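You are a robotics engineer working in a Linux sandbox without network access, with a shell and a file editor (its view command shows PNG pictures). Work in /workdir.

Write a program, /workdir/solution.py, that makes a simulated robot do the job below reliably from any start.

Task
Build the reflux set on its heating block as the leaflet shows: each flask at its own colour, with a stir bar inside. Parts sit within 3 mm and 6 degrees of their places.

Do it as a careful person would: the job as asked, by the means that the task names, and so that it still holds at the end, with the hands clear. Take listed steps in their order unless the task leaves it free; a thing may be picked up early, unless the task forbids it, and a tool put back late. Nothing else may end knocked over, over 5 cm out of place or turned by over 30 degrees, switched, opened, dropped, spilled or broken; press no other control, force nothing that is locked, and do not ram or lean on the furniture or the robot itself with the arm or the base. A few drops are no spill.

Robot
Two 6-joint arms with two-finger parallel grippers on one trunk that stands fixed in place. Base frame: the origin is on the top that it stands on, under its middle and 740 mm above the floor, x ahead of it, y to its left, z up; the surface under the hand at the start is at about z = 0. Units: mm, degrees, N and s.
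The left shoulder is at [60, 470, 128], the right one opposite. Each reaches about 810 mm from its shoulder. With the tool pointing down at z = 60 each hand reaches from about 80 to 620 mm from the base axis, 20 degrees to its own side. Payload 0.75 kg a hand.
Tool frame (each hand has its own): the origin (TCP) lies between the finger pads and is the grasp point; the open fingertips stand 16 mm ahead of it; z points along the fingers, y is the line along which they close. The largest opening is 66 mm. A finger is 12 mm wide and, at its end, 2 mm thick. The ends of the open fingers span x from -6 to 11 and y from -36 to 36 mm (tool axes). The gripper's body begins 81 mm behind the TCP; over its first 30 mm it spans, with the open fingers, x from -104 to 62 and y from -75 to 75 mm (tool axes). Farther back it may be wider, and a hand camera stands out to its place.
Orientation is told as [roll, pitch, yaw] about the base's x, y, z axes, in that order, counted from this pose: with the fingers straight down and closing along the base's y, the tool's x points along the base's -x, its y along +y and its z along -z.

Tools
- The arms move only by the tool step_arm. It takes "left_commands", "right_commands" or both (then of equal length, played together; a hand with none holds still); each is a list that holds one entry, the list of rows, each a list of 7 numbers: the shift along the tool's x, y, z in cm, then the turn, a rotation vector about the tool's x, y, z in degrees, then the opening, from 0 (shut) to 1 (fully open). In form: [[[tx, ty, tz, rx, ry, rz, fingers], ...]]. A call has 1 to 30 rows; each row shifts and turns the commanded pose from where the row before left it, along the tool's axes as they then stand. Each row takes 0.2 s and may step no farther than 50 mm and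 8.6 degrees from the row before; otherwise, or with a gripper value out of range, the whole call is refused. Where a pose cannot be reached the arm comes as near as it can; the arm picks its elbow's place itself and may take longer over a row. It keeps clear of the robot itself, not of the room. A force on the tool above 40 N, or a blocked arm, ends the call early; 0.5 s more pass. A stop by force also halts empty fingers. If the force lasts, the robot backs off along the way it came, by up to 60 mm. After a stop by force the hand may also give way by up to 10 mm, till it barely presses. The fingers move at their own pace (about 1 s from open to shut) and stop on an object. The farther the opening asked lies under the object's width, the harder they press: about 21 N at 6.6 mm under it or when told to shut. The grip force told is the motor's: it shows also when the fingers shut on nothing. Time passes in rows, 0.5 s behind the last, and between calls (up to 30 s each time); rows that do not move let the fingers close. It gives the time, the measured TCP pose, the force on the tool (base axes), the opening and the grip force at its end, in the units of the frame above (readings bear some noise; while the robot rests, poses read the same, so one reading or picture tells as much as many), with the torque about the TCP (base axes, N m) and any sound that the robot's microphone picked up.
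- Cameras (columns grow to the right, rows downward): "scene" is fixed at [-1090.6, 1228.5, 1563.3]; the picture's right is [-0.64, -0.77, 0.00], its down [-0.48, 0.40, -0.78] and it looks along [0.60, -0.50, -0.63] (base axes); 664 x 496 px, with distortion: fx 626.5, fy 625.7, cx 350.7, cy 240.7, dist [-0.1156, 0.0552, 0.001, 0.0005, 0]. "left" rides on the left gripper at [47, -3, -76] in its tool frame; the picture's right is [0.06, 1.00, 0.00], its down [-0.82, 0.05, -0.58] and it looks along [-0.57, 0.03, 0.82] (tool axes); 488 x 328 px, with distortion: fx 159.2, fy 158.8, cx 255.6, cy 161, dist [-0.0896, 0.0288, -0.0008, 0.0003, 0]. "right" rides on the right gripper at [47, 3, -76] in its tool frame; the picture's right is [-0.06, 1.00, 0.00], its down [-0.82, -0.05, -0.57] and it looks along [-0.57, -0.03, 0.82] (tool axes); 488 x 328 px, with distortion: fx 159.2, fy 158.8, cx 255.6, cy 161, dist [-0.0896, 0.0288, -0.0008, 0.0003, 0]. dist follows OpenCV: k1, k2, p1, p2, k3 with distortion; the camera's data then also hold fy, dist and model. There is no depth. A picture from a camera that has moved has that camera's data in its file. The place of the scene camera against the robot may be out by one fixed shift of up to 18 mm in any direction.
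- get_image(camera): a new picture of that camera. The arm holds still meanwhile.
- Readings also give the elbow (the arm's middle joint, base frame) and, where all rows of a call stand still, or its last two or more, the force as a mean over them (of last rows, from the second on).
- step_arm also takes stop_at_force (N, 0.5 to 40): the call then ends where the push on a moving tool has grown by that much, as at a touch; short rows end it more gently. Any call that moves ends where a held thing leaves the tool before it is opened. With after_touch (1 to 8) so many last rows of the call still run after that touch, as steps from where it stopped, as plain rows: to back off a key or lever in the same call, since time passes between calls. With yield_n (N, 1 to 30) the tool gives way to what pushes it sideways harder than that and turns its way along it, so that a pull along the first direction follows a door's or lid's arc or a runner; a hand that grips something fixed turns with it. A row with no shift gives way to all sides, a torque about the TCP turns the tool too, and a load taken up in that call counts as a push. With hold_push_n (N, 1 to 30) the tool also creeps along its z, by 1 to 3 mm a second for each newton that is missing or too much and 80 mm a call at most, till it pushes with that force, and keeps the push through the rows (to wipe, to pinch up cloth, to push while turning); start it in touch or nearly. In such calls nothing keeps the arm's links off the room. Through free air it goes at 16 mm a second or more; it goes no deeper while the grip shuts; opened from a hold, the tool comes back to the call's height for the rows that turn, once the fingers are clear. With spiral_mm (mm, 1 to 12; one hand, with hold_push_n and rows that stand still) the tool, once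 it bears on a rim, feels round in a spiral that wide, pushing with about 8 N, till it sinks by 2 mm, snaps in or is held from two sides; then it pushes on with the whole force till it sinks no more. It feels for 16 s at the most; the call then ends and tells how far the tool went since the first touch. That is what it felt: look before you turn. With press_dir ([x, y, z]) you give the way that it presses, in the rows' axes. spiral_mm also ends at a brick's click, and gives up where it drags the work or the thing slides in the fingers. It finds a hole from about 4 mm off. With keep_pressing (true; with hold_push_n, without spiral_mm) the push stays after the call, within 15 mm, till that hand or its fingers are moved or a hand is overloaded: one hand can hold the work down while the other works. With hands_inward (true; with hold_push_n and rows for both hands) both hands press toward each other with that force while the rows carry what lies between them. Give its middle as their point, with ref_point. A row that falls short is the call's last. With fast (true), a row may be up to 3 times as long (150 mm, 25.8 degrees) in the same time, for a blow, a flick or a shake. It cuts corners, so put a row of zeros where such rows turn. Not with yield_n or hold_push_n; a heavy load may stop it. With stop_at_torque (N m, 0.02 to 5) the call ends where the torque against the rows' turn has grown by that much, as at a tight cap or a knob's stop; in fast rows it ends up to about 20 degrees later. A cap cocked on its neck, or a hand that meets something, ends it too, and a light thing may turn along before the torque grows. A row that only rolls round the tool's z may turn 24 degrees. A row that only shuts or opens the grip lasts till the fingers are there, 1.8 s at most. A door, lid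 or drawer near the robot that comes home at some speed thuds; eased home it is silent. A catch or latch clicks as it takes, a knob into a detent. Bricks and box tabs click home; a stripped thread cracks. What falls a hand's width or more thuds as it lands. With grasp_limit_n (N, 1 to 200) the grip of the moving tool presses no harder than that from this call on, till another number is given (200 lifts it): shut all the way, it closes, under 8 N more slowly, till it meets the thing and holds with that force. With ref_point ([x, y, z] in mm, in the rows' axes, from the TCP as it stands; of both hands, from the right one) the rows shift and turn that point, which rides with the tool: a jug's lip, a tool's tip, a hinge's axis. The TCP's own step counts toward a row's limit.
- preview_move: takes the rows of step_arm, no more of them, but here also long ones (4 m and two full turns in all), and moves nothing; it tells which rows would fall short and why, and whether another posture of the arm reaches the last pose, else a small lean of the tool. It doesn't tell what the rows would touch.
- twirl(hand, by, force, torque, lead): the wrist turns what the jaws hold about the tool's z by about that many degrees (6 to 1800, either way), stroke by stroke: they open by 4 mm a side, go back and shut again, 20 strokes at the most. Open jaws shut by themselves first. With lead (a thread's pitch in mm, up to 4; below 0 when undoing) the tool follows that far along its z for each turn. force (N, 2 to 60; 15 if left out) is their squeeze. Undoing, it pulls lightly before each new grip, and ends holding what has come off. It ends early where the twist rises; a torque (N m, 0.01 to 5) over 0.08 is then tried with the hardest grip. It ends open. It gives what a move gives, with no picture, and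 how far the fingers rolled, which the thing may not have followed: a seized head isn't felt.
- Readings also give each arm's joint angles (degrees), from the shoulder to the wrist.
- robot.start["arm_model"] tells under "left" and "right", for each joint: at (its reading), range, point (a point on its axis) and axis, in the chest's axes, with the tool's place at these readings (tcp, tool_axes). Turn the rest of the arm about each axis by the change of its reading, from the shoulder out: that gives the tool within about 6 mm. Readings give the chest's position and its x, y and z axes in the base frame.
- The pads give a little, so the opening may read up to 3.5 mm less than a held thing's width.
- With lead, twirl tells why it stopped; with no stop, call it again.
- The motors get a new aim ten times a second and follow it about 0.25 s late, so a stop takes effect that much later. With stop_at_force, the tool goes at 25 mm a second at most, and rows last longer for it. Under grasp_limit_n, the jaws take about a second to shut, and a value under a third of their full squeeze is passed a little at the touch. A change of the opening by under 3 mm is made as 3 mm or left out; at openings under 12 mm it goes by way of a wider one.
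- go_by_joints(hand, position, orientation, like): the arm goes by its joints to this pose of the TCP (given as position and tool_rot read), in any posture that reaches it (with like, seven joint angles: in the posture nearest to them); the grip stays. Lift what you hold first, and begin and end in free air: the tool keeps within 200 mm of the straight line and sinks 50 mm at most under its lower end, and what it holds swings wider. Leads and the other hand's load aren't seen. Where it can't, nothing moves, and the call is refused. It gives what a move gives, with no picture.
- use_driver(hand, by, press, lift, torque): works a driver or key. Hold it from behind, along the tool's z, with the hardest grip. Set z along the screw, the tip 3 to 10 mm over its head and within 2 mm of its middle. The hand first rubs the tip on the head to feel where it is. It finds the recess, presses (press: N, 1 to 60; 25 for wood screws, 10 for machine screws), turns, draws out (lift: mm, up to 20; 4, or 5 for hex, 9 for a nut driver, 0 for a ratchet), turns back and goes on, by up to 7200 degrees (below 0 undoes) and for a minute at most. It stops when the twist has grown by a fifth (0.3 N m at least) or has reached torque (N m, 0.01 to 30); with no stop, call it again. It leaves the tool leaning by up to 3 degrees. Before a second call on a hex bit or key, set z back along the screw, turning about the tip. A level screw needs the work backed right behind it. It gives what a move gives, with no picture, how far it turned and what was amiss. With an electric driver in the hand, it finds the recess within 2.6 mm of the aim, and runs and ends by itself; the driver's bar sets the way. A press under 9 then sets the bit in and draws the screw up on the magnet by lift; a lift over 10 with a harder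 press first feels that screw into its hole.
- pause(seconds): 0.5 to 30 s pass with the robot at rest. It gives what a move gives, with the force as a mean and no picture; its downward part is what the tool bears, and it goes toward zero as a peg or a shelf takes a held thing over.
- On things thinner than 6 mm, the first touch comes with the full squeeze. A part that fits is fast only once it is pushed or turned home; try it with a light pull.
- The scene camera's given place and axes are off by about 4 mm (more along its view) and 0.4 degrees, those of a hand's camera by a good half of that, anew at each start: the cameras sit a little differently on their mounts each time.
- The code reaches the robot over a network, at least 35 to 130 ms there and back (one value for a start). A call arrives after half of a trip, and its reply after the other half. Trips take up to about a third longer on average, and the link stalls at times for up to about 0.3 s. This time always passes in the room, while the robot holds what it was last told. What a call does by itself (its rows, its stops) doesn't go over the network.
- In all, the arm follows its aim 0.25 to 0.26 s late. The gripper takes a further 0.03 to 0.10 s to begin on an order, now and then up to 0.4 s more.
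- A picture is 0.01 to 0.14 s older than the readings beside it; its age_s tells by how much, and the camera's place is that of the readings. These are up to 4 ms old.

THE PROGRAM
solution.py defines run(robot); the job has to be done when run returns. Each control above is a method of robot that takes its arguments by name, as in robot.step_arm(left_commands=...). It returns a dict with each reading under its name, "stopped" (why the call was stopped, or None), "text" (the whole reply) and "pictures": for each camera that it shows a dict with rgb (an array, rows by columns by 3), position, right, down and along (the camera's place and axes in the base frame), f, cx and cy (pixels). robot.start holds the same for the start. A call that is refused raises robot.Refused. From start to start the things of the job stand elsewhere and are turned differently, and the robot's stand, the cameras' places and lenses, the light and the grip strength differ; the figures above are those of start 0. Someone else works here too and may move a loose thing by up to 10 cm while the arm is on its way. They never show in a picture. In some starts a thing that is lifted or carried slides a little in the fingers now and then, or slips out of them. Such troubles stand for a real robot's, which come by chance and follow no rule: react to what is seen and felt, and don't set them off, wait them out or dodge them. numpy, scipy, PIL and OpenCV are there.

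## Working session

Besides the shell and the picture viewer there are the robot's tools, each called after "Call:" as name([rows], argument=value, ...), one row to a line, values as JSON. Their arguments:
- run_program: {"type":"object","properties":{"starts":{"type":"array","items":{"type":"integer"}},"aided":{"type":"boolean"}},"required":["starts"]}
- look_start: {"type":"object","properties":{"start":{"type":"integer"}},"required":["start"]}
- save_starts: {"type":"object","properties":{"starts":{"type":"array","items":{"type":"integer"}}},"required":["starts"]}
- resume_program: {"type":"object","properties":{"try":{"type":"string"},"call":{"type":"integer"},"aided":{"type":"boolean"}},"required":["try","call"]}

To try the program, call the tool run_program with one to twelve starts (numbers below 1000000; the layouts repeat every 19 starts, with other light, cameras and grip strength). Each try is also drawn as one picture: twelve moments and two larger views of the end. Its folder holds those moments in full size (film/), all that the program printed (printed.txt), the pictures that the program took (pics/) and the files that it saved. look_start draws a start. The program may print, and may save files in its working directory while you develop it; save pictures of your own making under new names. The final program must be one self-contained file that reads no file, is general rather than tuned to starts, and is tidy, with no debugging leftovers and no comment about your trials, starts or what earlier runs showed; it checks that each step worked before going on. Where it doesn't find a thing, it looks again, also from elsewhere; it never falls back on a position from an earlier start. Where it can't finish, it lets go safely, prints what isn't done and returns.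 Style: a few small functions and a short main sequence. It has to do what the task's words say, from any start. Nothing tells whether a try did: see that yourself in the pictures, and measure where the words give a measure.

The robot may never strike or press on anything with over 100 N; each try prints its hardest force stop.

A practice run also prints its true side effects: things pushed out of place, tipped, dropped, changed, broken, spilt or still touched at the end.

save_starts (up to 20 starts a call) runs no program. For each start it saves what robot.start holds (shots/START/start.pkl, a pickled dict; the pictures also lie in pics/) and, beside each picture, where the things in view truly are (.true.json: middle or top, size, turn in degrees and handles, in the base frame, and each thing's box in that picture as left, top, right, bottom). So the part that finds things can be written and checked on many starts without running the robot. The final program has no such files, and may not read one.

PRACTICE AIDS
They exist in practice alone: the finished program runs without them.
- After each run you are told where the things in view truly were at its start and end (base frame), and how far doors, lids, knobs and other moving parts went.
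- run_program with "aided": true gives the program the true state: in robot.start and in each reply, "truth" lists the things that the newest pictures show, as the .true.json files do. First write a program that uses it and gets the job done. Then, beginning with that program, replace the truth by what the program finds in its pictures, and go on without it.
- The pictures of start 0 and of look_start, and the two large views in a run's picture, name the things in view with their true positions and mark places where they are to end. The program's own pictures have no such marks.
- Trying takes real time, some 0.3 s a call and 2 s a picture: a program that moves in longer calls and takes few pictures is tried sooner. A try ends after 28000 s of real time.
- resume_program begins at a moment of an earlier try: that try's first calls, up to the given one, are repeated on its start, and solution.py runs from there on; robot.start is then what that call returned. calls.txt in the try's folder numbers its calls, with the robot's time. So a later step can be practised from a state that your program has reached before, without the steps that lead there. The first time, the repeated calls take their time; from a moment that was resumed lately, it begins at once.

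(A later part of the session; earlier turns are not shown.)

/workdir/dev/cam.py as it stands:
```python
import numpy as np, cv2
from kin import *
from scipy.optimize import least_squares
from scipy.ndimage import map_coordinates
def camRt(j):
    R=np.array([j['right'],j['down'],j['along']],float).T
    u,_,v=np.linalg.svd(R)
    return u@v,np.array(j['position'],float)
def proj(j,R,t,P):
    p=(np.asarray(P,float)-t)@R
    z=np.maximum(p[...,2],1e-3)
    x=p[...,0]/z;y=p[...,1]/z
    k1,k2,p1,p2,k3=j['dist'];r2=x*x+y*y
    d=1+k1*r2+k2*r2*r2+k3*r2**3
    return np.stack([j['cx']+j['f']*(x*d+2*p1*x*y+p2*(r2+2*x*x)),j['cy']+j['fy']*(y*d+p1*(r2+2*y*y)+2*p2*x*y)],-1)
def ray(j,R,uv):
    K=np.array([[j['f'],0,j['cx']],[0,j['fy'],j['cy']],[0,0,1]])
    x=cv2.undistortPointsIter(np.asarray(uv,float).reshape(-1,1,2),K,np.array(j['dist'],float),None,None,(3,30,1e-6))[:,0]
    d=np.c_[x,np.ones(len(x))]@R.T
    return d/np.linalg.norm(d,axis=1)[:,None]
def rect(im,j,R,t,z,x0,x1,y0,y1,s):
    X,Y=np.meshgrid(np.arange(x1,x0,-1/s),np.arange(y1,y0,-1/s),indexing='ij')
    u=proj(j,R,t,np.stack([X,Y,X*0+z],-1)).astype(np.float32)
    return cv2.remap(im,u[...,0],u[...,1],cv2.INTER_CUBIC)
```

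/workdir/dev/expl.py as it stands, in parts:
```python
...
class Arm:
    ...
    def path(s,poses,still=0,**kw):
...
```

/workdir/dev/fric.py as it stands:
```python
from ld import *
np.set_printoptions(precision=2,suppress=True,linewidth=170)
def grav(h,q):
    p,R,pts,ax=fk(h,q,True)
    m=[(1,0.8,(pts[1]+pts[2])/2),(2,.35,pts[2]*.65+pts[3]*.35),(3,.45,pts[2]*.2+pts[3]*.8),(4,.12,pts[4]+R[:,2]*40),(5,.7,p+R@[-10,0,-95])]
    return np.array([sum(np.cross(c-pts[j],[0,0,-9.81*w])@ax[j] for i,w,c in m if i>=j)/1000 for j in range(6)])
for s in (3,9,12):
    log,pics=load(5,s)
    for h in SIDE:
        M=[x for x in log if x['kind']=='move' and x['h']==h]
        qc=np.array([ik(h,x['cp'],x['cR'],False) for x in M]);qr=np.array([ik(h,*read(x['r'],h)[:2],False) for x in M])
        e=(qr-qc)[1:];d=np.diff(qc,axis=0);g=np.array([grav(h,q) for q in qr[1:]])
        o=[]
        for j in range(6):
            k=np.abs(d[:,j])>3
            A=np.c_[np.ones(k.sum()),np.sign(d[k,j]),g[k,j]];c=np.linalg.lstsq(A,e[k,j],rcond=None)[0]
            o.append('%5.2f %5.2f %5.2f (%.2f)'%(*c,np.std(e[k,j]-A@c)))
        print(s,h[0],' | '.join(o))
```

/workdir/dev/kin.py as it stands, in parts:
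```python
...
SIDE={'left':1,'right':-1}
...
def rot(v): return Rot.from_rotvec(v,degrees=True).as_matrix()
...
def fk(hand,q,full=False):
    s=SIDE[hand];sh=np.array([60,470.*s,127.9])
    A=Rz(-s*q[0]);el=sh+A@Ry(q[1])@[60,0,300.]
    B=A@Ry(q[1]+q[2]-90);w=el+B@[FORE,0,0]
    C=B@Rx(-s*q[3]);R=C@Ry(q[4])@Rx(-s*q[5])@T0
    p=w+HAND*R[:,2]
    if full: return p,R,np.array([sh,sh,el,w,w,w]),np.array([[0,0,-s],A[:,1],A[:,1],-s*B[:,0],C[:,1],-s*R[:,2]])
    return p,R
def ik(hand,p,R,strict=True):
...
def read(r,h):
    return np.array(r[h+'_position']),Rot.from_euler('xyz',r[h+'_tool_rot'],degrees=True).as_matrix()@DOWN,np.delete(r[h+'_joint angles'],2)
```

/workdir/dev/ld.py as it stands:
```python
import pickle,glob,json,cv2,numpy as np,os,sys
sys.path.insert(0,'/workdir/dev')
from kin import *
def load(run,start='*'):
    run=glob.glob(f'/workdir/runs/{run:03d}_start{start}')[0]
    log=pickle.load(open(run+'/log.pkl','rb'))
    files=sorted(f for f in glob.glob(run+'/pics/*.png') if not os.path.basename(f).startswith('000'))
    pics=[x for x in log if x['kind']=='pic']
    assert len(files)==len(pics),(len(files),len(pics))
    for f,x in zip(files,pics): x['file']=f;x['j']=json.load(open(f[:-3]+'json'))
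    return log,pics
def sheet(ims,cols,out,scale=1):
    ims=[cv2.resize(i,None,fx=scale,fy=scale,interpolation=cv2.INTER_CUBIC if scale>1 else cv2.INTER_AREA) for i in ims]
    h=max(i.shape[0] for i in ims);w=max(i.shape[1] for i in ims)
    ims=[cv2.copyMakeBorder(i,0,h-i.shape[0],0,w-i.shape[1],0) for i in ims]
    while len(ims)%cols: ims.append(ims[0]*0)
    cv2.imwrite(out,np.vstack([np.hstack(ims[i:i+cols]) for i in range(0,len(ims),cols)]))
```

```bash
cd /workdir/dev; python3 fric.py; sed -i "s/for name,idx in\[('offs',\[\*range(16),28\]),.*/for name,idx in[('offs',[*range(16),28])]:/" kerr2.py; python3 kerr2.py | cut -c1-230; cat > t.py <<'E'
from ld import *
from cam import *
np.set_printoptions(precision=2,suppress=True,linewidth=170)
for s in (0,1,2,3,19,1000):
    r=pickle.load(open(f'../shots/{s}/start.pkl','rb'))
    for h in SIDE:
        p,R,q=read(r,h);j=r['pictures'][h];Rc,t=camRt(j)
        print(s,h[0],R.T@(t-p),Rot.from_matrix(R.T@Rc).as_rotvec(degrees=True),round(j['f'],1),j['cx'],j['cy'],j['rgb'].shape,j['dist'][:2])
print(r.keys(),j.keys())
E
python3 t.py
```

```text
3 l -0.09 -0.16  0.00 (0.29) | -0.72 -0.50  0.16 (0.38) | -10.97 -0.48  2.80 (0.86) |  0.17  0.06 -1.19 (0.45) |  0.22 -0.15 -0.76 (0.46) | -0.17 -0.29 16.99 (0.47)
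3 r -0.06 -0.19  0.00 (0.21) | -1.19 -0.63  0.20 (0.17) |  1.06 -0.31 -0.20 (0.38) | -0.11 -0.10  0.13 (0.26) | -0.02 -0.10  0.49 (0.38) | -0.07 -0.27  0.64 (0.25)
9 l  0.01 -0.13  0.00 (0.32) | -0.90 -0.54  0.17 (0.21) | -2.66 -0.39  0.71 (0.34) | -0.31 -0.35 -1.20 (0.39) |  0.13 -0.21 -0.51 (0.19) | -0.03 -0.28 -10.24 (0.45)
9 r  0.15 -0.14  0.00 (0.23) | -1.31 -0.68  0.20 (0.47) | -4.79 -0.52  1.28 (0.82) | -0.42  0.02 -0.12 (0.28) |  0.08 -0.20 -0.83 (0.42) |  0.13 -0.36  2.94 (0.32)
12 l  0.13 -0.16  0.00 (0.18) | -0.56 -0.55  0.14 (0.20) | -5.31 -0.31  1.37 (0.30) | -0.10 -0.15 -0.84 (0.36) |  0.05 -0.18 -1.07 (0.30) | -0.11 -0.23  2.14 (0.37)
12 r  0.03 -0.17  0.00 (0.31) | -1.38 -0.56  0.25 (0.28) | -0.80 -0.27  0.21 (0.40) | -0.30 -0.26 -0.76 (0.36) |  0.15 -0.13  0.28 (0.41) |  0.04 -0.35  2.05 (0.36)
== 1 left 35
offs cost 23 mad [0.17 0.36 0.07 1.39 0.62 0.4 ] blk [11.19 -8.12  1.98  0.18] [-0.12] mount [-0.04 -0.15  0.02 -1.81 -1.76  2.48] 
       off [ 0.73  0.07 -0.46 -2.87 -1.19 -1.06] g [ 0. -0.  0.  0.  0.] b [ 0.  0. -0.  0.  0.]
== 1 right 35
offs cost 22 mad [0.17 0.15 0.1  0.6  0.58 0.52] blk [-0.05 -8.24  1.48  0.39] [-0.13] mount [-0.11 -0.05  0.04  2.17 -1.08 -2.78] 
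       off [-0.19 -0.24 -0.01  1.88  0.16  3.11] g [ 0.  0. -0. -0.  0.] b [ 0. -0. -0. -0.  0.]
== 3 left 30
offs cost 41 mad [0.2  0.84 0.07 3.42 0.69 0.78] blk [ 1.61  4.42 -0.37 -0.56] [-0.11] mount [-0.03 -0.16  0.01  0.74 -0.74  0.25] 
       off [-0.26  0.54 -0.27  2.59 -1.02  0.08] g [ 0.  0.  0.  0. -0.] b [-0.  0.  0.  0. -0.]
== 3 right 30
offs cost 26 mad [0.17 0.29 0.06 1.1  0.46 0.8 ] blk [-0.09  6.01  0.71 -0.46] [-0.23] mount [-0.16 -0.01  0.02 -0.07 -1.01 -1.67] 
       off [ 0.19  0.41 -0.41 -2.08  1.95  1.57] g [-0.  0.  0.  0. -0.] b [ 0.  0.  0.  0. -0.]
== 9 left 30
offs cost 26 mad [0.26 0.24 0.07 0.91 1.22 0.52] blk [ 10.72 -13.11   0.5    0.24] [0.] mount [-0.18 -0.21 -0.02  2.81  0.83 -1.9 ] 
       off [ 0.55 -0.03  0.47 -2.82  0.36  0.77] g [-0.  0. -0. -0. -0.] b [ 0.  0.  0. -0.  0.]
== 9 right 30
offs cost 44 mad [0.12 0.91 0.05 3.48 0.35 1.02] blk [  8.   -15.38  -1.63   0.43] [-0.01] mount [-0.26 -0.18  0.01 -0.45 -0.1   3.29] 
       off [ 0.78  0.35  0.38 -1.15 -0.45  0.7 ] g [ 0.  0.  0.  0. -0.] b [-0. -0. -0. -0. -0.]
== 12 left 30
offs cost 37 mad [0.3  0.55 0.07 2.14 1.35 1.1 ] blk [ 2.69 12.77  0.81 -0.26] [-0.06] mount [-0.15  0.09 -0.03  2.4   1.41 -4.05] 
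       off [ 0.43  0.38 -0.29 -0.5  -0.87  1.84] g [-0. -0. -0.  0. -0.] b [ 0. -0. -0.  0. -0.]
== 12 right 27
offs cost 21 mad [0.12 0.27 0.1  1.34 0.5  0.55] blk [ 6.2  14.03  3.65 -0.05] [0.06] mount [-0.01  0.01  0.02 -1.59  2.22 -0.11] 
       off [ 0.1  -0.29 -0.34 -0.46 -1.32  4.05] g [ 0.  0. -0. -0.  0.] b [ 0.  0. -0.  0.  0.]
0 l [ 47.65  -2.24 -75.99] [-28.04 -26.44  83.53] 159.2 255.6 161.0 (328, 488, 3) [-0.09  0.03]
0 r [ 47.18   3.23 -75.61] [-26.82 -28.51  90.13] 159.2 255.6 161.0 (328, 488, 3) [-0.09  0.03]
1 l [ 47.89  -2.34 -76.11] [-28.07 -26.56  83.57] 159.2 255.6 161.0 (328, 488, 3) [-0.09  0.03]
1 r [ 46.92   3.45 -75.43] [-26.86 -28.56  90.22] 159.2 255.6 161.0 (328, 488, 3) [-0.09  0.03]
2 l [ 47.94  -3.45 -76.  ] [-28.1  -26.28  83.61] 159.2 255.6 161.0 (328, 488, 3) [-0.09  0.03]
2 r [ 47.51   3.17 -75.31] [-26.82 -28.46  90.22] 159.2 255.6 161.0 (328, 488, 3) [-0.09  0.03]
3 l [ 46.46  -3.35 -76.43] [-28.07 -26.52  83.7 ] 159.2 255.6 161.0 (328, 488, 3) [-0.09  0.03]
3 r [ 47.1    2.41 -75.28] [-26.9  -28.53  90.21] 159.2 255.6 161.0 (328, 488, 3) [-0.09  0.03]
19 l [ 46.02  -2.36 -76.09] [-28.07 -26.32  83.66] 159.2 255.6 161.0 (328, 488, 3) [-0.09  0.03]
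19 r [ 47.06   2.61 -75.13] [-26.86 -28.5   90.22] 159.2 255.6 161.0 (328, 488, 3) [-0.09  0.03]
1000 l [ 47.65  -3.17 -75.8 ] [-28.09 -26.45  83.62] 159.2 255.6 161.0 (328, 488, 3) [-0.09  0.03]
1000 r [ 47.43   3.11 -75.31] [-26.86 -28.52  90.23] 159.2 255.6 161.0 (328, 488, 3) [-0.09  0.03]
dict_keys(['stopped', 'text', 't', 'left_position', 'left_tool_rot', 'left_wrist_force', 'left_wrist_torque', 'left_finger_gap', 'left_finger_force', 'left_joint angles', 'left_elbow', 'right_position', 'right_tool_rot', 'right_wrist_force', 'right_wrist_torque', 'right_finger_gap', 'right_finger_force', 'right_joint angles', 'right_elbow', 'chest position', 'chest axes', 'pictures', 'arm_model']) dict_keys(['position', 'right', 'down', 'along', 'f', 'cx', 'cy', 'fy', 'dist', 'model', 'age_s', 'rgb'])
```

```bash
mkdir -p /workdir/src; cd /workdir/src; cat > a_core.py <<'E'
"""Builds the reflux set on its heating block, using the two hand cameras.

Lengths are in mm and angles in degrees. A pose is a 4 x 4 matrix; most functions also take stacks of them.
"""
from itertools import product

import cv2
import numpy as np
from numpy.linalg import inv, norm
from scipy.ndimage import maximum_filter
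from scipy.optimize import least_squares
from scipy.spatial.transform import Rotation

X, Y, Z = np.eye(3)


class Failed(Exception):
    """A step did not work; the text says what went wrong."""


# ---------------------------------------------------------------- poses

def pose(place=(0, 0, 0), turn=(0, 0, 0)):
    place, turn = np.broadcast_arrays(np.array(place, float), np.array(turn, float))
    out = np.tile(np.eye(4), (*place.shape[:-1], 1, 1))
    out[..., :3, :3] = Rotation.from_rotvec(np.radians(turn).reshape(-1, 3)).as_matrix().reshape(*place.shape, 3)
    out[..., :3, 3] = place
    return out


def shift(axis, length):
    return pose(np.multiply.outer(length, axis))


def spin(axis, angle):
    return pose(turn=np.multiply.outer(angle, axis))


def carry(frame, points):
    return points @ frame[..., :3, :3].swapaxes(-1, -2) + frame[..., None, :3, 3]


def turn_of(frame):
    return Rotation.from_matrix(frame[:3, :3]).as_rotvec(degrees=True)


def unit(vectors):
    return vectors / (norm(vectors, axis=-1, keepdims=True) + 1e-9)


def tilt_of(frame):
    return np.degrees(np.arccos(np.clip(frame[..., 2, 2], -1, 1)))


# ---------------------------------------------------------------- kinematics

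DOWN = spin(Y, 180)
UPPER_ARM, FOREARM = np.hypot(60, 300), 300
TOOL = pose((199.5, 0, 0), (0, 90, 0))
JOINT_LOW, JOINT_HIGH = np.array([[-170, -98, 12, -165, 16, -169], [170, 66, 150, 165, 121, 169]])


def shoulder(side):
    return np.array([60, 470 * side, 127.9])


def links(side, joints):
    """Poses of the upper arm, the forearm and the tool."""
    q = np.moveaxis(joints, -1, 0)
    upper = pose(shoulder(side)) @ spin(Z, -side * q[0]) @ spin(Y, q[1])
    fore = upper @ pose((60, 0, 300)) @ spin(Y, q[2] - 90) @ spin(X, -side * q[3])
    return upper, fore, fore @ shift(X, FOREARM) @ spin(Y, q[4]) @ spin(X, -side * q[5]) @ TOOL


def solve(side, tool):
    """Joint angles for a tool pose, with the elbow up."""
    wrist = tool @ inv(TOOL)
    x, y, z = np.moveaxis(wrist[..., :3, 3] - shoulder(side), -1, 0)
    span = np.clip(np.sqrt(x * x + y * y + z * z), 10, UPPER_ARM + FOREARM - 0.01)
    heading, rise = np.degrees(np.arctan2(y, x)), np.degrees(np.arctan2(z, np.hypot(x, y)))
    upper = rise + np.degrees(np.arccos((span ** 2 + UPPER_ARM ** 2 - FOREARM ** 2) / (2 * span * UPPER_ARM)))
    fore = rise - np.degrees(np.arccos((span ** 2 + FOREARM ** 2 - UPPER_ARM ** 2) / (2 * span * FOREARM)))
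    m = spin(Y, fore) @ spin(Z, -heading) @ wrist
    roll, bend, twist = np.degrees([np.arctan2(m[..., 1, 0], -m[..., 2, 0]), np.arccos(np.clip(m[..., 0, 0], -1, 1)),
                                    np.arctan2(m[..., 0, 1], m[..., 0, 2])])
    lift = np.degrees(np.arctan2(300, 60)) - upper
    return np.stack([-side * heading, lift, 90 - lift - fore, -side * roll, bend, -side * twist], -1)
E
cd /workdir/dev; cat > t.py <<'E'
import sys;sys.path.insert(0,'/workdir/src')
from a_core import *
import kin,time
np.set_printoptions(precision=2,suppress=True,linewidth=170)
q=np.random.uniform([-80,-50,20,-100,20,-160],[100,50,100,100,120,160],(2000,6))
for s,h in((1,'left'),(-1,'right')):
    t=time.time();T=links(s,q)[2];t1=time.time();q2=solve(s,T);print(np.abs(q2-q).max(),t1-t,time.time()-t1)
    p,R=kin.fk(h,q[0]);print(T[0,:3,3]-p,abs(T[0,:3,:3]-R).max())
t=time.time()
for i in range(100): links(1,q[0])
print((time.time()-t)/100)
for q3 in(2,8,12,20,30,120,140,150,160):
    u,f,T=links(1,np.array([0,0,q3,0,0,0.]));print(q3,norm((f@shift(X,300))[:3,3]-shoulder(1)))
E
python3 t.py; python3 -c "
import pickle
r=pickle.load(open('/workdir/shots/3/start.pkl','rb'));print(r['text'][:300]);print(r['arm_model']['left'])"; grep -h -i "STOP" /workdir/runs/*/printed.txt | sort | uniq -c | head
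```

```text
332.5452370504011 0.0049517154693603516 0.0033986568450927734
[-0.07  0.01 -0.07] 2.220446049250313e-16
332.5452370504011 0.0033164024353027344 0.0017917156219482422
[-0.07 -0.01 -0.07] 2.220446049250313e-16
0.00018685579299926758
2 603.9426551790552
8 605.6884380670024
12 605.9301849235803
20 604.1997988258418
30 597.9001360438037
120 353.2377592164232
140 262.3973212273695
150 213.81166319637725
160 163.60945393913082
t: 0.0
left_position: [318.3, 153.4, 233.6]
left_tool_rot: [1.0, 0.8, -0.1]
left_wrist_force: [0.3, -0.9, 0.0]
left_wrist_torque: [-0.02, 0.01, 0.04]
left_finger_gap: 66.0
left_finger_force: 0.1
left_joint angles: [50.8, 10.6, 0.0, 75.2, 0.1, 95.4, 50.5]
left_elbow: [131.9, 382.0, 411.9]
right_posit
{'at': [50.76, 10.63, 0.0, 75.24, 0.05, 95.44, 50.54], 'range': [[-175.0, 175.0], [-104.0, 70.0], [0.0, 0.0], [2.0, 178.0], [-175.0, 175.0], [-105.0, 126.0], [-175.0, 175.0]], 'point': [[60.0, 470.0, -48.0], [60.0, 470.0, 0.0], [60.0, 470.0, 0.0], [132.0, 381.8, 283.9], [258.2, 227.3, 298.3], [321.3, 150.1, 305.5], [319.7, 151.9, 200.8]], 'axis': [[0.0, 0.0, -1.0], [0.7745, 0.6326, 0.0], [0.0, 0.0, 0.0], [0.7745, 0.6326, 0.0], [-0.631, 0.7725, -0.072], [0.7745, 0.6326, -0.0009], [0.0152, -0.0172, 0.9997]], 'slides': [False, False, False, False, False, False, False], 'tcp': [318.4, 153.5, 105.8], 'tool_axes': [[-0.9999, 0.0029, 0.0145], [0.0032, 0.9998, 0.0171], [-0.0144, 0.0172, -0.9997]]}
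      1 0.5334277153015137 taken ['left'] ['stopped', 'text', 'taken', 'truth', 'pictures']
      1 STOP stopped in row 4 (left hand): the force on the tool passed its limit at 72 N (the readings are from after the stop); the commanded pose is now the measured one
      1 chest axes: [[1.0, 0.0, 0.0], [0.0, 1.0, 0.0], [0.0, 0.0, 1.0]] [] ['stopped', 'text', 't', 'left_position', 'left_tool_rot', 'left_wrist_force', 'left_wrist_torque', 'left_finger_gap', 'left_finger_force', 'left_joint angles', 'left_elbow', 'right_position', 'right_tool_rot', 'right_wrist_force', 'right_wrist_torque', 'right_finger_gap', 'right_finger_force', 'right_joint angles', 'right_elbow', "left joints allow a turn about the tool's z of", 'chest position', 'chest axes', 'truth', 'pictures']
      1 {'stopped': None, 't': 0.0, 'left_position': [329.2, 128.7, 233.2], 'left_tool_rot': [1.0, 0.9, -0.2], 'left_wrist_force': [-0.1, 0.2, -0.1], 'left_wrist_torque': [0.02, -0.03, -0.01], 'left_finger_gap': 66.0, 'left_finger_force': 0.1, 'left_joint angles': [51.7, 16.3, 0.0, 67.3, 0.1, 97.8, 51.5], 'left_elbow': [147.1, 358.9, 399.0], 'right_position': [333.7, -111.4, 232.7], 'right_tool_rot': [-1.1, 0.8, 0.5], 'right_wrist_force': [-0.1, 0.3, -0.3], 'right_wrist_torque': [0.05, 0.01, 0.0], 'right_finger_gap': 66.0, 'right_finger_force': 0.1, 'right_joint angles': [52.6, 20.1, 0.0, 61.6, 0.1, 99.7, 52.1], 'right_elbow': [157.1, -344.0, 389.0], 'chest position': [0.0, 0.1, 128.0], 'chest axes': [[1.0, 0.0004, 0.0], [-0.0004, 1.0, 0.0], [0.0, 0.0, 1.0]], 'truth': [{'name': 'red-banded flask', 'centre': [291.0, 271.0, 34.0], 'size': [42.0, 42.0, 68.0], 'yaw': -98.0, 'tilt': 0, 'foot_top_z': [0.0, 68.0]}, {'name': 'short stir bar', 'centre': [309.0, 381.0, 4.0], 'size': [8.0, 8.0, 25.0], 'yaw': 142.0, 'tilt':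 90, 'foot_top_z': [-2.0, 10.0]}, {'name': 'air condenser', 'centre': [284.0, -149.0, 70.0], 'size': [28.0, 28.0, 120.0], 'yaw': -86.0, 'tilt': 0, 'foot_top_z': [10.0, 130.0]}, {'name': 'guard tube', 'centre': [72.0, -187.0, 34.0], 'size': [22.0, 22.0, 68.0], 'yaw': 175.0, 'tilt': 0, 'foot_top_z': [0.0, 68.0]}, {'name': 'blue-banded flask', 'centre': [251.0, 366.0, 34.0], 'size': [42.0, 42.0, 68.0], 'yaw': 98.0, 'tilt': 0, 'foot_top_z': [0.0, 68.0]}, {'name': 'short stir bar', 'centre': [12.0, 222.0, 4.0], 'size': [8.0, 8.0, 25.0], 'yaw': -33.0, 'tilt': 90, 'foot_top_z': [-2.0, 10.0]}, {'name': 'air condenser', 'centre': [288.0, -204.0, 70.0], 'size': [28.0, 28.0, 120.0], 'yaw': -86.0, 'tilt': 0, 'foot_top_z': [10.0, 130.0]}, {'name': 'guard tube', 'centre': [320.0, -355.0, 34.0], 'size': [22.0, 22.0, 68.0], 'yaw': -111.0, 'tilt': 0, 'foot_top_z': [0.0, 68.0]}, {'name': 'green-banded flask', 'centre': [395.0, 138.0, 34.0], 'size': [42.0, 42.0, 68.0], 'yaw': -158.0, 'tilt': 0, 'foot_top_z': [0.0, 68.0]}, {'name': 'short stir bar', 'centre': [225.0, 216.0, 4.0], 'size': [8.0, 8.0, 25.0], 'yaw': -98.0, 'tilt': 90, 'foot_top_z': [-2.0, 10.0]}, {'name': 'air condenser', 'centre': [291.0, -259.0, 70.0], 'size': [28.0, 28.0, 120.0], 'yaw': -86.0, 'tilt': 0, 'foot_top_z': [10.0, 130.0]}, {'name': 'dial thermometer', 'centre': [387.0, -105.0, 8.0], 'size': [28.0, 28.0, 61.0], 'yaw': -156.0, 'tilt': 77, 'foot_top_z': [-14.0, 31.0]}, {'name': 'condenser stand', 'centre': [288.0, -204.0, 15.0], 'size': [177.0, 56.0, 30.0], 'yaw': -86.0, 'tilt': 0, 'foot_top_z': [0.0, 30.0]}, {'name': 'reflux leaflet', 'centre': [557.0, 55.0, 133.0], 'size': [420.0, 193.0, 265.0], 'yaw': -90.0, 'tilt': 0, 'foot_top_z': [0.0, 265.0]}, {'name': 'guard tube stand', 'centre': [168.0, -240.0, 17.0], 'size':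 [188.0, 56.0, 34.0], 'yaw': -90.0, 'tilt': 0, 'foot_top_z': [0.0, 34.0]}, {'name': 'stir bar stand', 'centre': [158.0, 300.0, 7.0], 'size': [132.0, 56.0, 14.0], 'yaw': -90.0, 'tilt': 0, 'foot_top_z': [0.0, 14.0]}]}
      1 {'stopped': None, 'text': 'left hand would fall short: row 2, 3 (row 2: joint 5 at its end (1 is at the shoulder); short by 2.0 mm and 58.0 degrees; no clear posture reaches the last pose from here)', 'left hand would fall short': 'row 2, 3 (row 2: joint 5 at its end (1 is at the shoulder); short by 2.0 mm and 58.0 degrees; no clear posture reaches the last pose from here)', 'truth': [{'name': 'red-banded flask', 'centre': [291.0, 271.0, 34.0], 'size': [42.0, 42.0, 68.0], 'yaw': -98.0, 'tilt': 0, 'foot_top_z': [0.0, 68.0]}, {'name': 'short stir bar', 'centre': [309.0, 381.0, 4.0], 'size': [8.0, 8.0, 25.0], 'yaw': 142.0, 'tilt': 90, 'foot_top_z': [-2.0, 10.0]}, {'name': 'air condenser', 'centre': [284.0, -149.0, 70.0], 'size': [28.0, 28.0, 120.0], 'yaw': -86.0, 'tilt': 0, 'foot_top_z': [10.0, 130.0]}, {'name': 'guard tube', 'centre': [72.0, -187.0, 34.0], 'size': [22.0, 22.0, 68.0], 'yaw': 175.0, 'tilt': 0, 'foot_top_z': [0.0, 68.0]}, {'name': 'blue-banded flask', 'centre': [251.0, 366.0, 34.0], 'size': [42.0, 42.0, 68.0], 'yaw': 98.0, 'tilt': 0, 'foot_top_z': [0.0, 68.0]}, {'name': 'short stir bar', 'centre': [12.0, 222.0, 4.0], 'size': [8.0, 8.0, 25.0], 'yaw': -33.0, 'tilt': 90, 'foot_top_z': [-2.0, 10.0]}, {'name': 'air condenser', 'centre': [288.0, -204.0, 70.0], 'size': [28.0, 28.0, 120.0], 'yaw': -86.0, 'tilt': 0, 'foot_top_z': [10.0, 130.0]}, {'name': 'guard tube', 'centre': [320.0, -355.0, 34.0], 'size': [22.0, 22.0, 68.0], 'yaw': -111.0, 'tilt': 0, 'foot_top_z': [0.0, 68.0]}, {'name': 'green-banded flask', 'centre': [395.0, 138.0, 34.0], 'size':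 [42.0, 42.0, 68.0], 'yaw': -158.0, 'tilt': 0, 'foot_top_z': [0.0, 68.0]}, {'name': 'short stir bar', 'centre': [225.0, 216.0, 4.0], 'size': [8.0, 8.0, 25.0], 'yaw': -98.0, 'tilt': 90, 'foot_top_z': [-2.0, 10.0]}, {'name': 'air condenser', 'centre': [291.0, -259.0, 70.0], 'size': [28.0, 28.0, 120.0], 'yaw': -86.0, 'tilt': 0, 'foot_top_z': [10.0, 130.0]}, {'name': 'dial thermometer', 'centre': [387.0, -105.0, 8.0], 'size': [28.0, 28.0, 61.0], 'yaw': -156.0, 'tilt': 77, 'foot_top_z': [-14.0, 31.0]}, {'name': 'condenser stand', 'centre': [288.0, -204.0, 15.0], 'size': [177.0, 56.0, 30.0], 'yaw': -86.0, 'tilt': 0, 'foot_top_z': [0.0, 30.0]}, {'name': 'reflux leaflet', 'centre': [557.0, 55.0, 133.0], 'size': [420.0, 193.0, 265.0], 'yaw': -90.0, 'tilt': 0, 'foot_top_z': [0.0, 265.0]}, {'name': 'guard tube stand', 'centre': [168.0, -240.0, 17.0], 'size': [188.0, 56.0, 34.0], 'yaw': -90.0, 'tilt': 0, 'foot_top_z': [0.0, 34.0]}, {'name': 'stir bar stand', 'centre': [158.0, 300.0, 7.0], 'size': [132.0, 56.0, 14.0], 'yaw': -90.0, 'tilt': 0, 'foot_top_z': [0.0, 14.0]}], 'pictures': {}}
```

```bash
cd /workdir/dev; cat > t.py <<'E'
from ld import *
from scipy.optimize import least_squares
np.set_printoptions(precision=2,suppress=True,linewidth=190)
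exec(open('fric.py').read().split('for s in')[0])
for s in (3,9,12):
    log,pics=load(5,s);st=pickle.load(open(f'../shots/{s}/start.pkl','rb'))
    for h in SIDE:
        M=[x for x in log if x['kind']=='move' and x['h']==h];p0,R0,_=read(st,h)
        qr=np.array([ik(h,*read(x['r'],h)[:2],False) for x in M]);g=np.array([grav(h,q) for q in qr[1:]]);d=np.diff(qr,axis=0)
        def f(v,out=False):
            qc=np.array([ik(h,rot(v[:3])@(x['cp']-p0)+p0+v[3:],rot(v[:3])@x['cR'],False) for x in M]);e=(qr-qc)[1:];r=[];o=[]
            for j in range(6):
                k=np.abs(d[:,j])>3
                A=np.c_[np.sign(d[k,j]),g[k,j]];c=np.linalg.lstsq(A,e[k,j],rcond=None)[0];r.append(e[k,j]-A@c)
                o.append('%5.2f %5.2f (%.2f)'%(*c,1.48*np.median(abs(r[-1]))))
            return o if out else np.concatenate(r)
        v=least_squares(f,np.zeros(6),loss='soft_l1',f_scale=.2).x
        print(s,h[0],st[h+'_tool_rot'],v,' | '.join(f(v,1)))
E
python3 t.py
```

```text
3 l [1.0, 0.8, -0.1] [-1.17 -0.97 -0.17  0.13 -0.25  9.49] -0.27  0.00 (0.11) | -0.56  0.16 (0.13) | -0.51  0.18 (0.24) | -0.09  0.76 (0.12) | -0.06  0.42 (0.20) | -0.23  2.73 (0.24)
3 r [-1.0, 0.7, 0.4] [ 0.97 -0.62  0.02 -0.05 -0.46  7.66] -0.24  0.00 (0.12) | -0.62  0.12 (0.13) | -0.37  0.15 (0.23) | -0.11  1.01 (0.15) | -0.11  0.36 (0.24) | -0.22  1.90 (0.12)
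9 l [0.9, 0.8, -0.4] [-1.15 -1.05  0.03  0.3   0.32 10.55] -0.22  0.00 (0.27) | -0.55  0.16 (0.30) | -0.49  0.17 (0.27) | -0.23  0.57 (0.15) | -0.18  0.28 (0.14) | -0.37 -5.82 (0.29)
9 r [-1.0, 0.8, 0.5] [ 0.97 -0.79 -0.1  -0.93 -0.43  8.29] -0.24  0.00 (0.07) | -0.69  0.12 (0.34) | -0.66  0.15 (0.41) | -0.15  0.51 (0.16) | -0.13  0.27 (0.37) | -0.45 -4.87 (0.23)
12 l [0.8, 0.9, -0.1] [-0.82 -0.79 -0.08  0.28 -1.2   6.39] -0.24  0.00 (0.18) | -0.55  0.12 (0.21) | -0.49  0.14 (0.28) | -0.07  0.47 (0.18) | -0.18 -0.30 (0.22) | -0.30  0.92 (0.24)
12 r [-0.9, 0.7, 0.6] [ 1.3  -0.88 -0.03 -0.7  -0.83  9.93] -0.28  0.00 (0.14) | -0.56  0.20 (0.28) | -0.33  0.10 (0.41) | -0.18  0.64 (0.16) | -0.08  0.94 (0.33) | -0.32  4.04 (0.24)
```

```bash
cd /workdir
cd src; sed -i 's/\[\[-170, -98, 12, -165, 16, -169\]/[[-170, -98, 20, -165, 16, -169]/' a_core.py
cat > b_arm.py <<'E'


# ---------------------------------------------------------------- moving an arm

OPEN = 66
FRICTION = np.array([0.25, 0.58, 0.45, 0.14, 0.12, 0.28])  # how far each joint trails its aim while it turns


class Arm:
    """Keeps track of one arm's commanded and true joints and steers it through its friction."""

    def __init__(self, robot, name, side):
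        self.robot, self.name, self.side = robot, name, side
        self.offset, self.mount = np.zeros(6), np.eye(4)  # errors of the joint readings and of the camera's place
        self.sag = np.array([0, 1.0, 0.6, 0, 0, 0])
        self.opening, self.load, self.grip = OPEN, None, None  # grip: the load's pose in the tool frame
        place = np.add(robot.start[name + "_position"], 15 * Z)
        self.aim = solve(side, pose(place) @ DOWN)
        self.read(robot.go_by_joints(hand=name, position=place.tolist(), orientation=[0, 0, 0]))

    def read(self, reply):
        turn = Rotation.from_euler("xyz", reply[self.name + "_tool_rot"], degrees=True).as_rotvec(degrees=True)
        self.motors = solve(self.side, pose(reply[self.name + "_position"], turn) @ DOWN)
        self.gap = reply[self.name + "_finger_gap"]

    @property
    def joints(self):
        return self.motors + self.offset

    @property
    def tool(self):
        return links(self.side, self.joints)[2]

    def send(self, aims):
        """Runs through commanded joint angles, one a row."""
        for first in range(0, len(aims), 30):
            tools = links(self.side, np.array([self.aim, *aims[first:first + 30]]))[2]
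            rows = [[*(step[:3, 3] / 10).tolist(), *turn_of(step).tolist(), float(self.opening / OPEN)]
                    for step in inv(tools[:-1]) @ tools[1:]]
            reply = self.robot.step_arm(**{self.name + "_commands": [rows]})
            self.read(reply)
            self.aim = aims[first + len(rows) - 1]
            if "measured one" in reply["text"] or np.abs(self.aim - self.motors)[:3].max() > 5:
                self.aim = self.motors
            if reply["stopped"]:
                raise Failed(f"the {self.name} arm was stopped: {reply['stopped']}")

    def follow(self, path, pace=40):
        """Moves through true joint angles, at most pace mm a row, leading each joint by its friction."""
        start, lead, aims = self.joints, self.aim - self.motors, []
        for goal in path:
            change = goal - start
            wanted = np.sign(change) * FRICTION - self.sag
            lead = np.where((np.abs(change) > 0.02) & ((wanted - lead) * change > 0), wanted, lead)
            last, aim = aims[-1] if aims else self.aim, goal - self.offset + lead
            tools = links(self.side, np.linspace(last, aim, 13))[2]
            steps = inv(tools[:-1]) @ tools[1:]
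            rows = 12 * max(max(norm(step[:3, 3]) / pace, norm(turn_of(step)) / (pace / 5.5)) for step in steps)
            aims += list(np.linspace(last, aim, int(rows) + 2)[1:])
            start = goal
        before = self.motors
        self.send(aims)
        turning = (np.abs(change) > 0.2) & (np.abs(self.motors - before) > 0.2)
        self.sag += 0.6 * turning * (self.motors - self.aim + np.sign(change) * FRICTION - self.sag)

    def slide(self, tool, pace=15):
        """Moves the tool along a straight line."""
        way = inv(self.tool) @ tool
        shares = np.linspace(0, 1, int(norm(way[:3, 3]) / pace) + 2)[1:, None]
        self.follow(solve(self.side, self.tool @ pose(shares * way[:3, 3], shares * turn_of(way))), pace)

    def settle(self, tool, within=1.0, point=(0, 0, 0), tries=6):
        """Corrects the pose until a point of the tool frame is within so many mm of its place."""
        for _ in range(tries):
            if norm((self.tool - tool) @ [*point, 1]) < within:
                break
            self.follow([solve(self.side, tool)])

    def fingers(self, opening, wait=2):
        self.opening = min(opening, OPEN)
        self.send([self.aim] * wait)

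    def look(self):
        return View(self, self.robot.get_image(camera=self.name)["pictures"][self.name])
E
cat > c_view.py <<'E'


# ---------------------------------------------------------------- pictures and fitting shapes to them

class View:
    """A hand camera's picture, scaled so that its usual grey is (1, 1, 1), with the fingers masked."""

    def __init__(self, arm, picture):
        self.arm, self.motors = arm, arm.motors
        self.centre, self.focus = np.array([picture["cx"], picture["cy"]]), np.array([picture["f"], picture["fy"]])
        self.distortion = picture["dist"]
        self.reading = pose(picture["position"])
        self.reading[:3, :3] = Rotation.from_matrix(np.transpose([picture[k] for k in ("right", "down", "along")])).as_matrix()
        rgb = cv2.GaussianBlur(np.float32(picture["rgb"]), (0, 0), 0.7) + 1
        level = rgb.max(2)
        dark = np.uint8(level < 0.36 * np.percentile(level, 80))
        _, patches = cv2.connectedComponents(cv2.morphologyEx(dark, cv2.MORPH_OPEN, np.ones((5, 5))))
        fingers = np.isin(patches, patches[-15:][patches[-15:] > 0])
        self.clear = cv2.erode(np.uint8(~fingers), np.ones((3, 3)))
        free = rgb[~fingers]
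        self.rgb = rgb / (np.median(free / free.mean(1, keepdims=True), axis=0) * np.median(free.mean(1)))
        self.correct(arm.offset, arm.mount)

    def correct(self, offset, mount):
        read, true = links(self.arm.side, np.array([self.motors, self.motors + offset]))[2]
        self.camera = true @ mount @ inv(read) @ self.reading

    def project(self, points):
        local = (points - self.camera[:3, 3]) @ self.camera[:3, :3]
        x, y = np.moveaxis(local[..., :2] / np.maximum(local[..., 2:], 0.3 * norm(local, axis=-1, keepdims=True)), -1, 0)
        k1, k2, p1, p2, k3 = self.distortion
        r = x * x + y * y
        scale = 1 + r * (k1 + r * (k2 + r * k3)) + 2 * (p1 * y + p2 * x)
        pixels = np.stack([x * scale + p2 * r, y * scale + p1 * r], -1) * self.focus + self.centre
        return np.where(local[..., 2:] > 0.35 * norm(local, axis=-1, keepdims=True), pixels, -1000)

    def sample(self, pixels):
        """Colours at a grid of pixels, and whether the room is seen there."""
        pixels = np.float32(pixels)
        return (cv2.remap(self.rgb, pixels, None, cv2.INTER_LINEAR, borderMode=cv2.BORDER_REPLICATE),
                cv2.remap(self.clear, pixels, None, cv2.INTER_NEAREST) > 0)


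def match(view, shape, frame, reach):
    """Looks across each visible edge of the shape for the picture's edge, up to reach pixels away.

    An edge is a point, its direction, the way outward and a tint: how its inside differs in colour from its
    outside, or zero if that isn't known. Gives the points, the pixels found, the normals and weights.
    """
    points, along, outward, tint = shape.edges(carry(inv(frame), view.camera[:3, 3][None])[0])
    pixels, ahead, beside = view.project(carry(frame, np.array([points, points + along / 9, points + outward / 9])))
    normals = unit(ahead - pixels)[:, ::-1] * (1, -1)
    normals *= np.where(((beside - pixels) * normals).sum(1, keepdims=True) < 0, -1, 1)
    steps = np.arange(-reach - 1, reach + 1.1, 0.5)
    colour, clear = view.sample(pixels[:, None] + normals[:, None] * steps[:, None])
    fall = (colour[:, :-2] - colour[:, 2:]) * (clear[:, :-2] & clear[:, 2:])[..., None]
    slope = np.where(tint.any(1)[:, None], np.einsum("nsc,nc->ns", fall, unit(tint)), norm(fall, axis=2))
    middle, steps = slope[:, 1:-1], steps[2:-2]
    peaks = middle * ((middle >= slope[:, :-2]) & (middle >= slope[:, 2:]) & (slope[:, :-2] * slope[:, 2:] > 0))
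    best, each = (np.sqrt(peaks.clip(0)) * np.exp(-0.5 * (steps / reach) ** 2)).argmax(1), np.arange(len(points))
    before, peak, after = (slope[each, best + k] for k in range(3))
    found = steps[best] + 0.25 * (before - after) / np.minimum(before - 2 * peak + after, -1e-6)
    colourful = tint.any(1) & (np.abs(tint.sum(1)) < 0.3)
    weights = (peaks[each, best] / np.where(colourful, 0.08, 0.2)).clip(0, 1)
    seen = clear[:, np.abs(np.arange(clear.shape[1]) - clear.shape[1] // 2) <= 3].all(1)
    weights[weights < 0.2] = 0
    return points[seen], (pixels + normals * found[:, None])[seen], normals[seen], weights[seen]


def misses(view, frame, matches):
    points, pixels, normals, _ = matches
    return ((view.project(carry(frame, points)) - pixels) * normals).sum(1)


def descend(errors, values, weights, slack, scale):
    """Robust least squares in which each value is expected to be zero within its slack."""
    for _ in range(3):
        now = errors(values)
        slopes = np.array([(errors(values + step) - now) / 0.01 for step in 0.01 * np.eye(len(values))])
        weighted = slopes * weights / (1 + (now / scale) ** 2)
        information = weighted @ slopes.T + np.diag(1 / np.square(slack))
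        values = values - np.linalg.solve(information, weighted @ now + values / np.square(slack))
    return values


def fit(shape, frame, views, slack, axes=None, reaches=(5, 3, 2, 2)):
    """Moves a shape's pose until its edges lie on those of the views.

    slack says how far it may shift along and turn about the axes (by default the base's, through its middle).
    Gives the pose and the share of its edges that were found there.
    """
    axes = pose(carry(frame, shape.middle[None])[0]) if axes is None else axes
    values = np.zeros(6)

    def placed(v):
        return axes @ pose(v[:3], v[3:]) @ inv(axes) @ frame

    for reach in reaches:
        found = [match(view, shape, placed(values), reach) for view in views]
        weights = np.concatenate([m[3] for m in found])

        def errors(v):
            there = placed(v)
            return np.concatenate([misses(view, there, m) for view, m in zip(views, found)])

        values = descend(errors, values, weights, slack, reach / 4)
    hits = (np.abs(errors(values)) < 0.8) & (weights > 0)
    return placed(values), hits.sum() / max(len(hits), 40)


# ---------------------------------------------------------------- the heating block

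TINTS = {"red": (2, -1, -1), "blue": (-1, 0, 1), "green": (-1, 2, -1), "yellow": (1, 1, -2), "pink": (3, -3, 0),
         "bright": (1, 1, 1), "dark": (-1, -1, -1), "": (0, 0, 0)}
BLOCK_TOP, WELL_FLOOR = 62, 46
WELLS = {"red": 68, "blue": 0, "green": -68}
PROBE_HOLE = (0, -118, 58)


class Block:
    """The block's edges. Its origin is on the table under the middle well; x points away from the labels."""

    middle = np.array([0, 0, BLOCK_TOP])

    def __init__(self):
        self.rows = []
        angles = np.radians(np.arange(0, 360, 15))
        for colour, y in WELLS.items():
            self.outline([(21.9 * np.cos(a), y + 21.9 * np.sin(a), BLOCK_TOP) for a in angles])
            self.outline([(x, y + 15.85 * side, BLOCK_TOP) for x, side in ((-38.6, -1), (-26.3, -1), (-26.3, 1), (-38.6, 1))],
                         colour, closed=False, pitch=3)
        self.outline([(37.85 * a, y, BLOCK_TOP) for a, y in ((-1, -101.5), (1, -101.5), (1, 108.1), (-1, 108.1))], closed=False)
        self.outline([(37.85 * a, y, 58) for a, y in ((-1, -104), (-1, -137.2), (1, -137.2), (1, -104))], closed=False)
        self.outline([(60 * a, y, 32.3) for a, y in ((-1, -147), (1, -147), (1, 123), (-1, 123))])
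        for low, high in ((-101, -85), (-51, -17), (17, 51), (85, 108)):
            self.outline([(-37.85, high, BLOCK_TOP), (-37.85, low, BLOCK_TOP)], closed=False)
        self.rows = np.array(self.rows).swapaxes(0, 1)

    def outline(self, corners, tint="", closed=True, pitch=7):
        corners = np.array(corners + corners[:closed], float)
        for a, b in zip(corners, corners[1:]):
            count = int(norm(b - a) / pitch) + 1
            self.rows += [(a + (b - a) * (k + 0.5) / count, unit(b - a), np.cross(unit(b - a), Z), TINTS[tint])
                          for k in range(count)]

    def edges(self, eye):
        points = self.rows[0]
        on_the_way = points + (eye - points) * ((BLOCK_TOP - 4 - points[:, 2:]) / (eye[2] - points[:, 2:]))
        hidden = (points[:, 2] < 40) & (np.abs(on_the_way[:, :2] - (0, -14)) < (40, 125)).all(1)
        return self.rows[:, ~hidden]


BLOCK = Block()


def colourfulness(rgb, name):
    """How strongly pixels show a pure colour: 0 for grey or another hue."""
    r, g, b = np.moveaxis(rgb / (rgb.mean(-1, keepdims=True) + 0.15), -1, 0)
    return {"red": r - np.maximum(g, b) - np.abs(g - b), "green": g - np.maximum(r, b), "blue": b - np.maximum(r, g),
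            "yellow": np.minimum(r, g) - b}[name].clip(0)


def find_block(view):
    """The block's pose as one view has it, or None: first by its three labels, then by its edges."""
    x, y = np.meshgrid(np.arange(60, 480, 2.0), np.arange(-200, 320, 2.0), indexing="ij")
    colour, clear = view.sample(view.project(np.stack([x, y, np.full_like(x, BLOCK_TOP - 2)], -1)))
    marks = {name: cv2.blur(np.float32(colourfulness(colour, name).clip(0, 0.25) * clear), (13, 7)) for name in WELLS}
    best = (0.06, None)
    for yaw in range(-30, 31, 2):
        steps = {name: np.int32(np.rint(-(spin(Z, yaw) @ [-33, well, 0, 0])[:2] / 2)) for name, well in WELLS.items()}
        score = np.min([np.roll(marks[name], steps[name], (0, 1)) for name in WELLS], axis=0)
        score = cv2.blur(score, (5, 3))
        if score.max() > best[0]:
            best = (score.max(), pose((x.flat[score.argmax()], y.flat[score.argmax()], 0), yaw * Z))
    if best[1] is None:
        return None
    frame, share = fit(BLOCK, best[1], [view], (20, 20, 15, 4, 4, 4), reaches=(7, 6, 4, 3, 2, 2))
    return frame if share > 0.55 else None


def calibrate(arms, sightings):
    """Finds the joint offsets and camera places with which all (view, pose) sightings show one upright block."""
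    first = sightings[0][1]
    guess = pose(first[:3, 3] * (1, 1, 0), turn_of(first) * Z)
    slack = [50, 50, 10] + 2 * [0.6, 0.6, 0.6, 3, 2, 3, 3, 3, 3, 0.2, 0.2, 0.2]
    views, values = [view for view, _ in sightings], np.zeros(len(slack))
    found = [match(view, BLOCK, frame, 2) for view, frame in sightings]

    def adopt(v):
        for arm, own in zip(arms, (v[3:15], v[15:])):
            arm.offset, arm.mount = own[:6], pose(own[6:9], own[9:])
        for view in views:
            view.correct(view.arm.offset, view.arm.mount)
        return pose((v[0], v[1], 0)) @ guess @ spin(Z, v[2])

    def errors(v):
        block = adopt(v)
        return np.concatenate([misses(view, block, m) for view, m in zip(views, found)])

    for scale in (20, 3, 0.7, 0.4):
        values = descend(errors, values, np.concatenate([m[3] for m in found]) / 2, slack, scale)
        if scale < 1:
            found = [match(view, BLOCK, adopt(values), 2) for view in views]
    return adopt(values)
E
cat > ../build.sh <<'E'
#!/bin/sh
cd /workdir; cat src/[a-z]_*.py > dev/sol.py
E
chmod +x ../build.sh; ../build.sh; cd ../dev; cat > t.py <<'E'
from ld import *
import sol,time
from sol import *
np.set_printoptions(precision=2,suppress=True,linewidth=190)
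class FA:
    def __init__(s,h): s.side=SIDE[h];s.offset=np.zeros(6);s.mount=np.eye(4)
for run,s in((5,3),(5,9),(5,12),(3,1)):
  log,pics=load(run,s)
  for sub in('all','hi','hi2'):
    A={h:FA(h) for h in SIDE};S=[];n=0;t=time.time()
    for h in SIDE:
      P=[x for x in pics if x['cam']==h]
      if sub!='all': P=[x for x in P if x['p'][2]>165][sub=='hi2'::2]
      for x in P:
        A[h].motors=ik(h,x['p'],x['R'],False);v=View(A[h],{**x['j'],'rgb':cv2.imread(x['file'])[...,::-1]});f=find_block(v);n+=1
        if f is not None: S.append((v,f))
    t1=time.time();B=calibrate(list(A.values()),S)
    r=[];
    for v,_ in S:
        m=match(v,BLOCK,B,2);r.append(np.median(abs(misses(v,B,m))[m[3]>0]))
    print(s,sub,len(S),n,'%.1f %.1f'%(t1-t,time.time()-t1),B[:2,3],turn_of(B)[2:],'res %.2f %.2f'%(np.median(r),max(r)))
    for a in A.values(): print('    ',a.offset,a.mount[:3,3],turn_of(a.mount))
E
python3 t.py
```

```text
3 all 46 60 4.2 5.6 [309.94 107.03] [-0.6] res 0.23 0.35
     [-0.35  0.44 -0.22  2.59 -0.98  0.02] [ 0.55 -0.78  0.03] [-0.05 -0.17 -0.  ]
     [-0.01  0.44 -0.36 -2.09  1.94  1.57] [-0.   -0.89 -1.82] [-0.19 -0.03  0.01]
3 hi 20 25 1.5 2.0 [309.77 107.04] [-0.57] res 0.21 0.29
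     [-0.36  0.4  -0.19  2.63 -0.98  0.06] [ 0.31 -0.56  0.27] [-0.02 -0.11 -0.  ]
     [ 0.02  0.39 -0.3  -2.11  1.9   1.55] [-0.09 -0.83 -1.65] [-0.16 -0.02  0.01]
3 hi2 20 24 1.5 2.1 [310.01 107.13] [-0.62] res 0.19 0.31
     [-0.33  0.37 -0.19  2.53 -1.    0.01] [ 0.5  -0.91  0.07] [-0.07 -0.14 -0.  ]
     [-0.01  0.46 -0.41 -2.11  1.98  1.61] [-0.37 -0.53 -1.97] [-0.14  0.07  0.01]
9 all 47 60 3.8 5.6 [253.95  64.04] [0.12] res 0.22 0.46
     [ 0.85  0.08  0.38 -2.79  0.31  0.84] [ 2.56  1.19 -1.66] [-0.15 -0.2  -0.  ]
     [ 0.66  0.22  0.33 -1.06 -0.45  0.84] [-0.68  0.17  3.38] [-0.27 -0.18  0.  ]
9 hi 19 25 2.2 1.9 [254.04  64.15] [0.11] res 0.20 0.30
     [ 0.83  0.01  0.45 -2.8   0.25  0.81] [ 2.54  1.39 -1.3 ] [-0.1  -0.18 -0.  ]
     [ 0.67  0.16  0.38 -1.08 -0.5   0.84] [-0.94  0.12  3.68] [-0.29 -0.09  0.  ]
9 hi2 21 23 1.5 2.3 [253.85  64.15] [0.16] res 0.24 0.37
     [ 0.89  0.08  0.4  -2.82  0.31  0.98] [ 1.99  1.26 -1.89] [-0.12 -0.11 -0.  ]
     [ 0.7   0.2   0.33 -1.09 -0.45  0.83] [-0.91  0.63  3.29] [-0.16 -0.14  0.  ]
12 all 42 60 4.1 4.4 [312.94 111.34] [0.12] res 0.22 0.33
     [ 0.07  0.46 -0.25 -0.49 -0.93  1.84] [ 2.66  1.74 -4.01] [-0.13  0.05 -0.01]
     [ 0.25  0.02 -0.28 -0.51 -1.41  4.06] [-1.61  2.1  -0.01] [-0.05  0.01  0.02]
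12 hi 19 23 1.4 1.8 [312.78 111.39] [0.19] res 0.20 0.31
     [ 0.08  0.42 -0.2  -0.47 -0.95  1.89] [ 2.6   1.99 -4.14] [-0.06  0.07 -0.01]
     [ 0.27  0.   -0.22 -0.51 -1.44  4.02] [-1.69  2.01 -0.2 ] [-0.08  0.01  0.02]
12 hi2 15 21 1.2 1.4 [313.25 111.21] [0.01] res 0.18 0.32
     [ 0.08  0.51 -0.32 -0.52 -0.91  1.78] [ 2.6   1.41 -4.24] [-0.2   0.04 -0.01]
     [ 0.2   0.06 -0.34 -0.48 -1.37  4.12] [-1.56  2.38 -0.31] [0.03 0.   0.02]
1 all 47 72 4.2 5.2 [211.58  62.97] [-0.4] res 0.20 0.34
     [ 1.28  0.29 -0.38 -2.89 -1.4  -1.1 ] [-1.97 -1.83  2.12] [-0.09 -0.15  0.  ]
     [-1.02 -0.05 -0.05  1.89  0.11  3.09] [ 2.27 -1.13 -3.07] [-0.16 -0.06  0.01]
1 hi 20 28 1.6 1.9 [211.37  62.84] [-0.31] res 0.20 0.27
     [ 1.3   0.25 -0.35 -2.88 -1.42 -0.95] [-2.15 -1.8   2.13] [-0.06 -0.06  0.  ]
     [-1.01 -0.08 -0.05  1.87  0.15  3.01] [ 2.36 -0.93 -2.92] [-0.1  -0.06  0.01]
1 hi2 19 26 1.6 1.8 [210.99  63.32] [-0.44] res 0.18 0.32
     [ 1.27  0.2  -0.24 -2.8  -1.41 -1.14] [-1.95 -1.64  2.11] [-0.02 -0.17  0.01]
     [-0.94 -0.04 -0.06  1.91  0.09  3.22] [ 2.19 -1.06 -3.19] [-0.15 -0.06  0.01]
```

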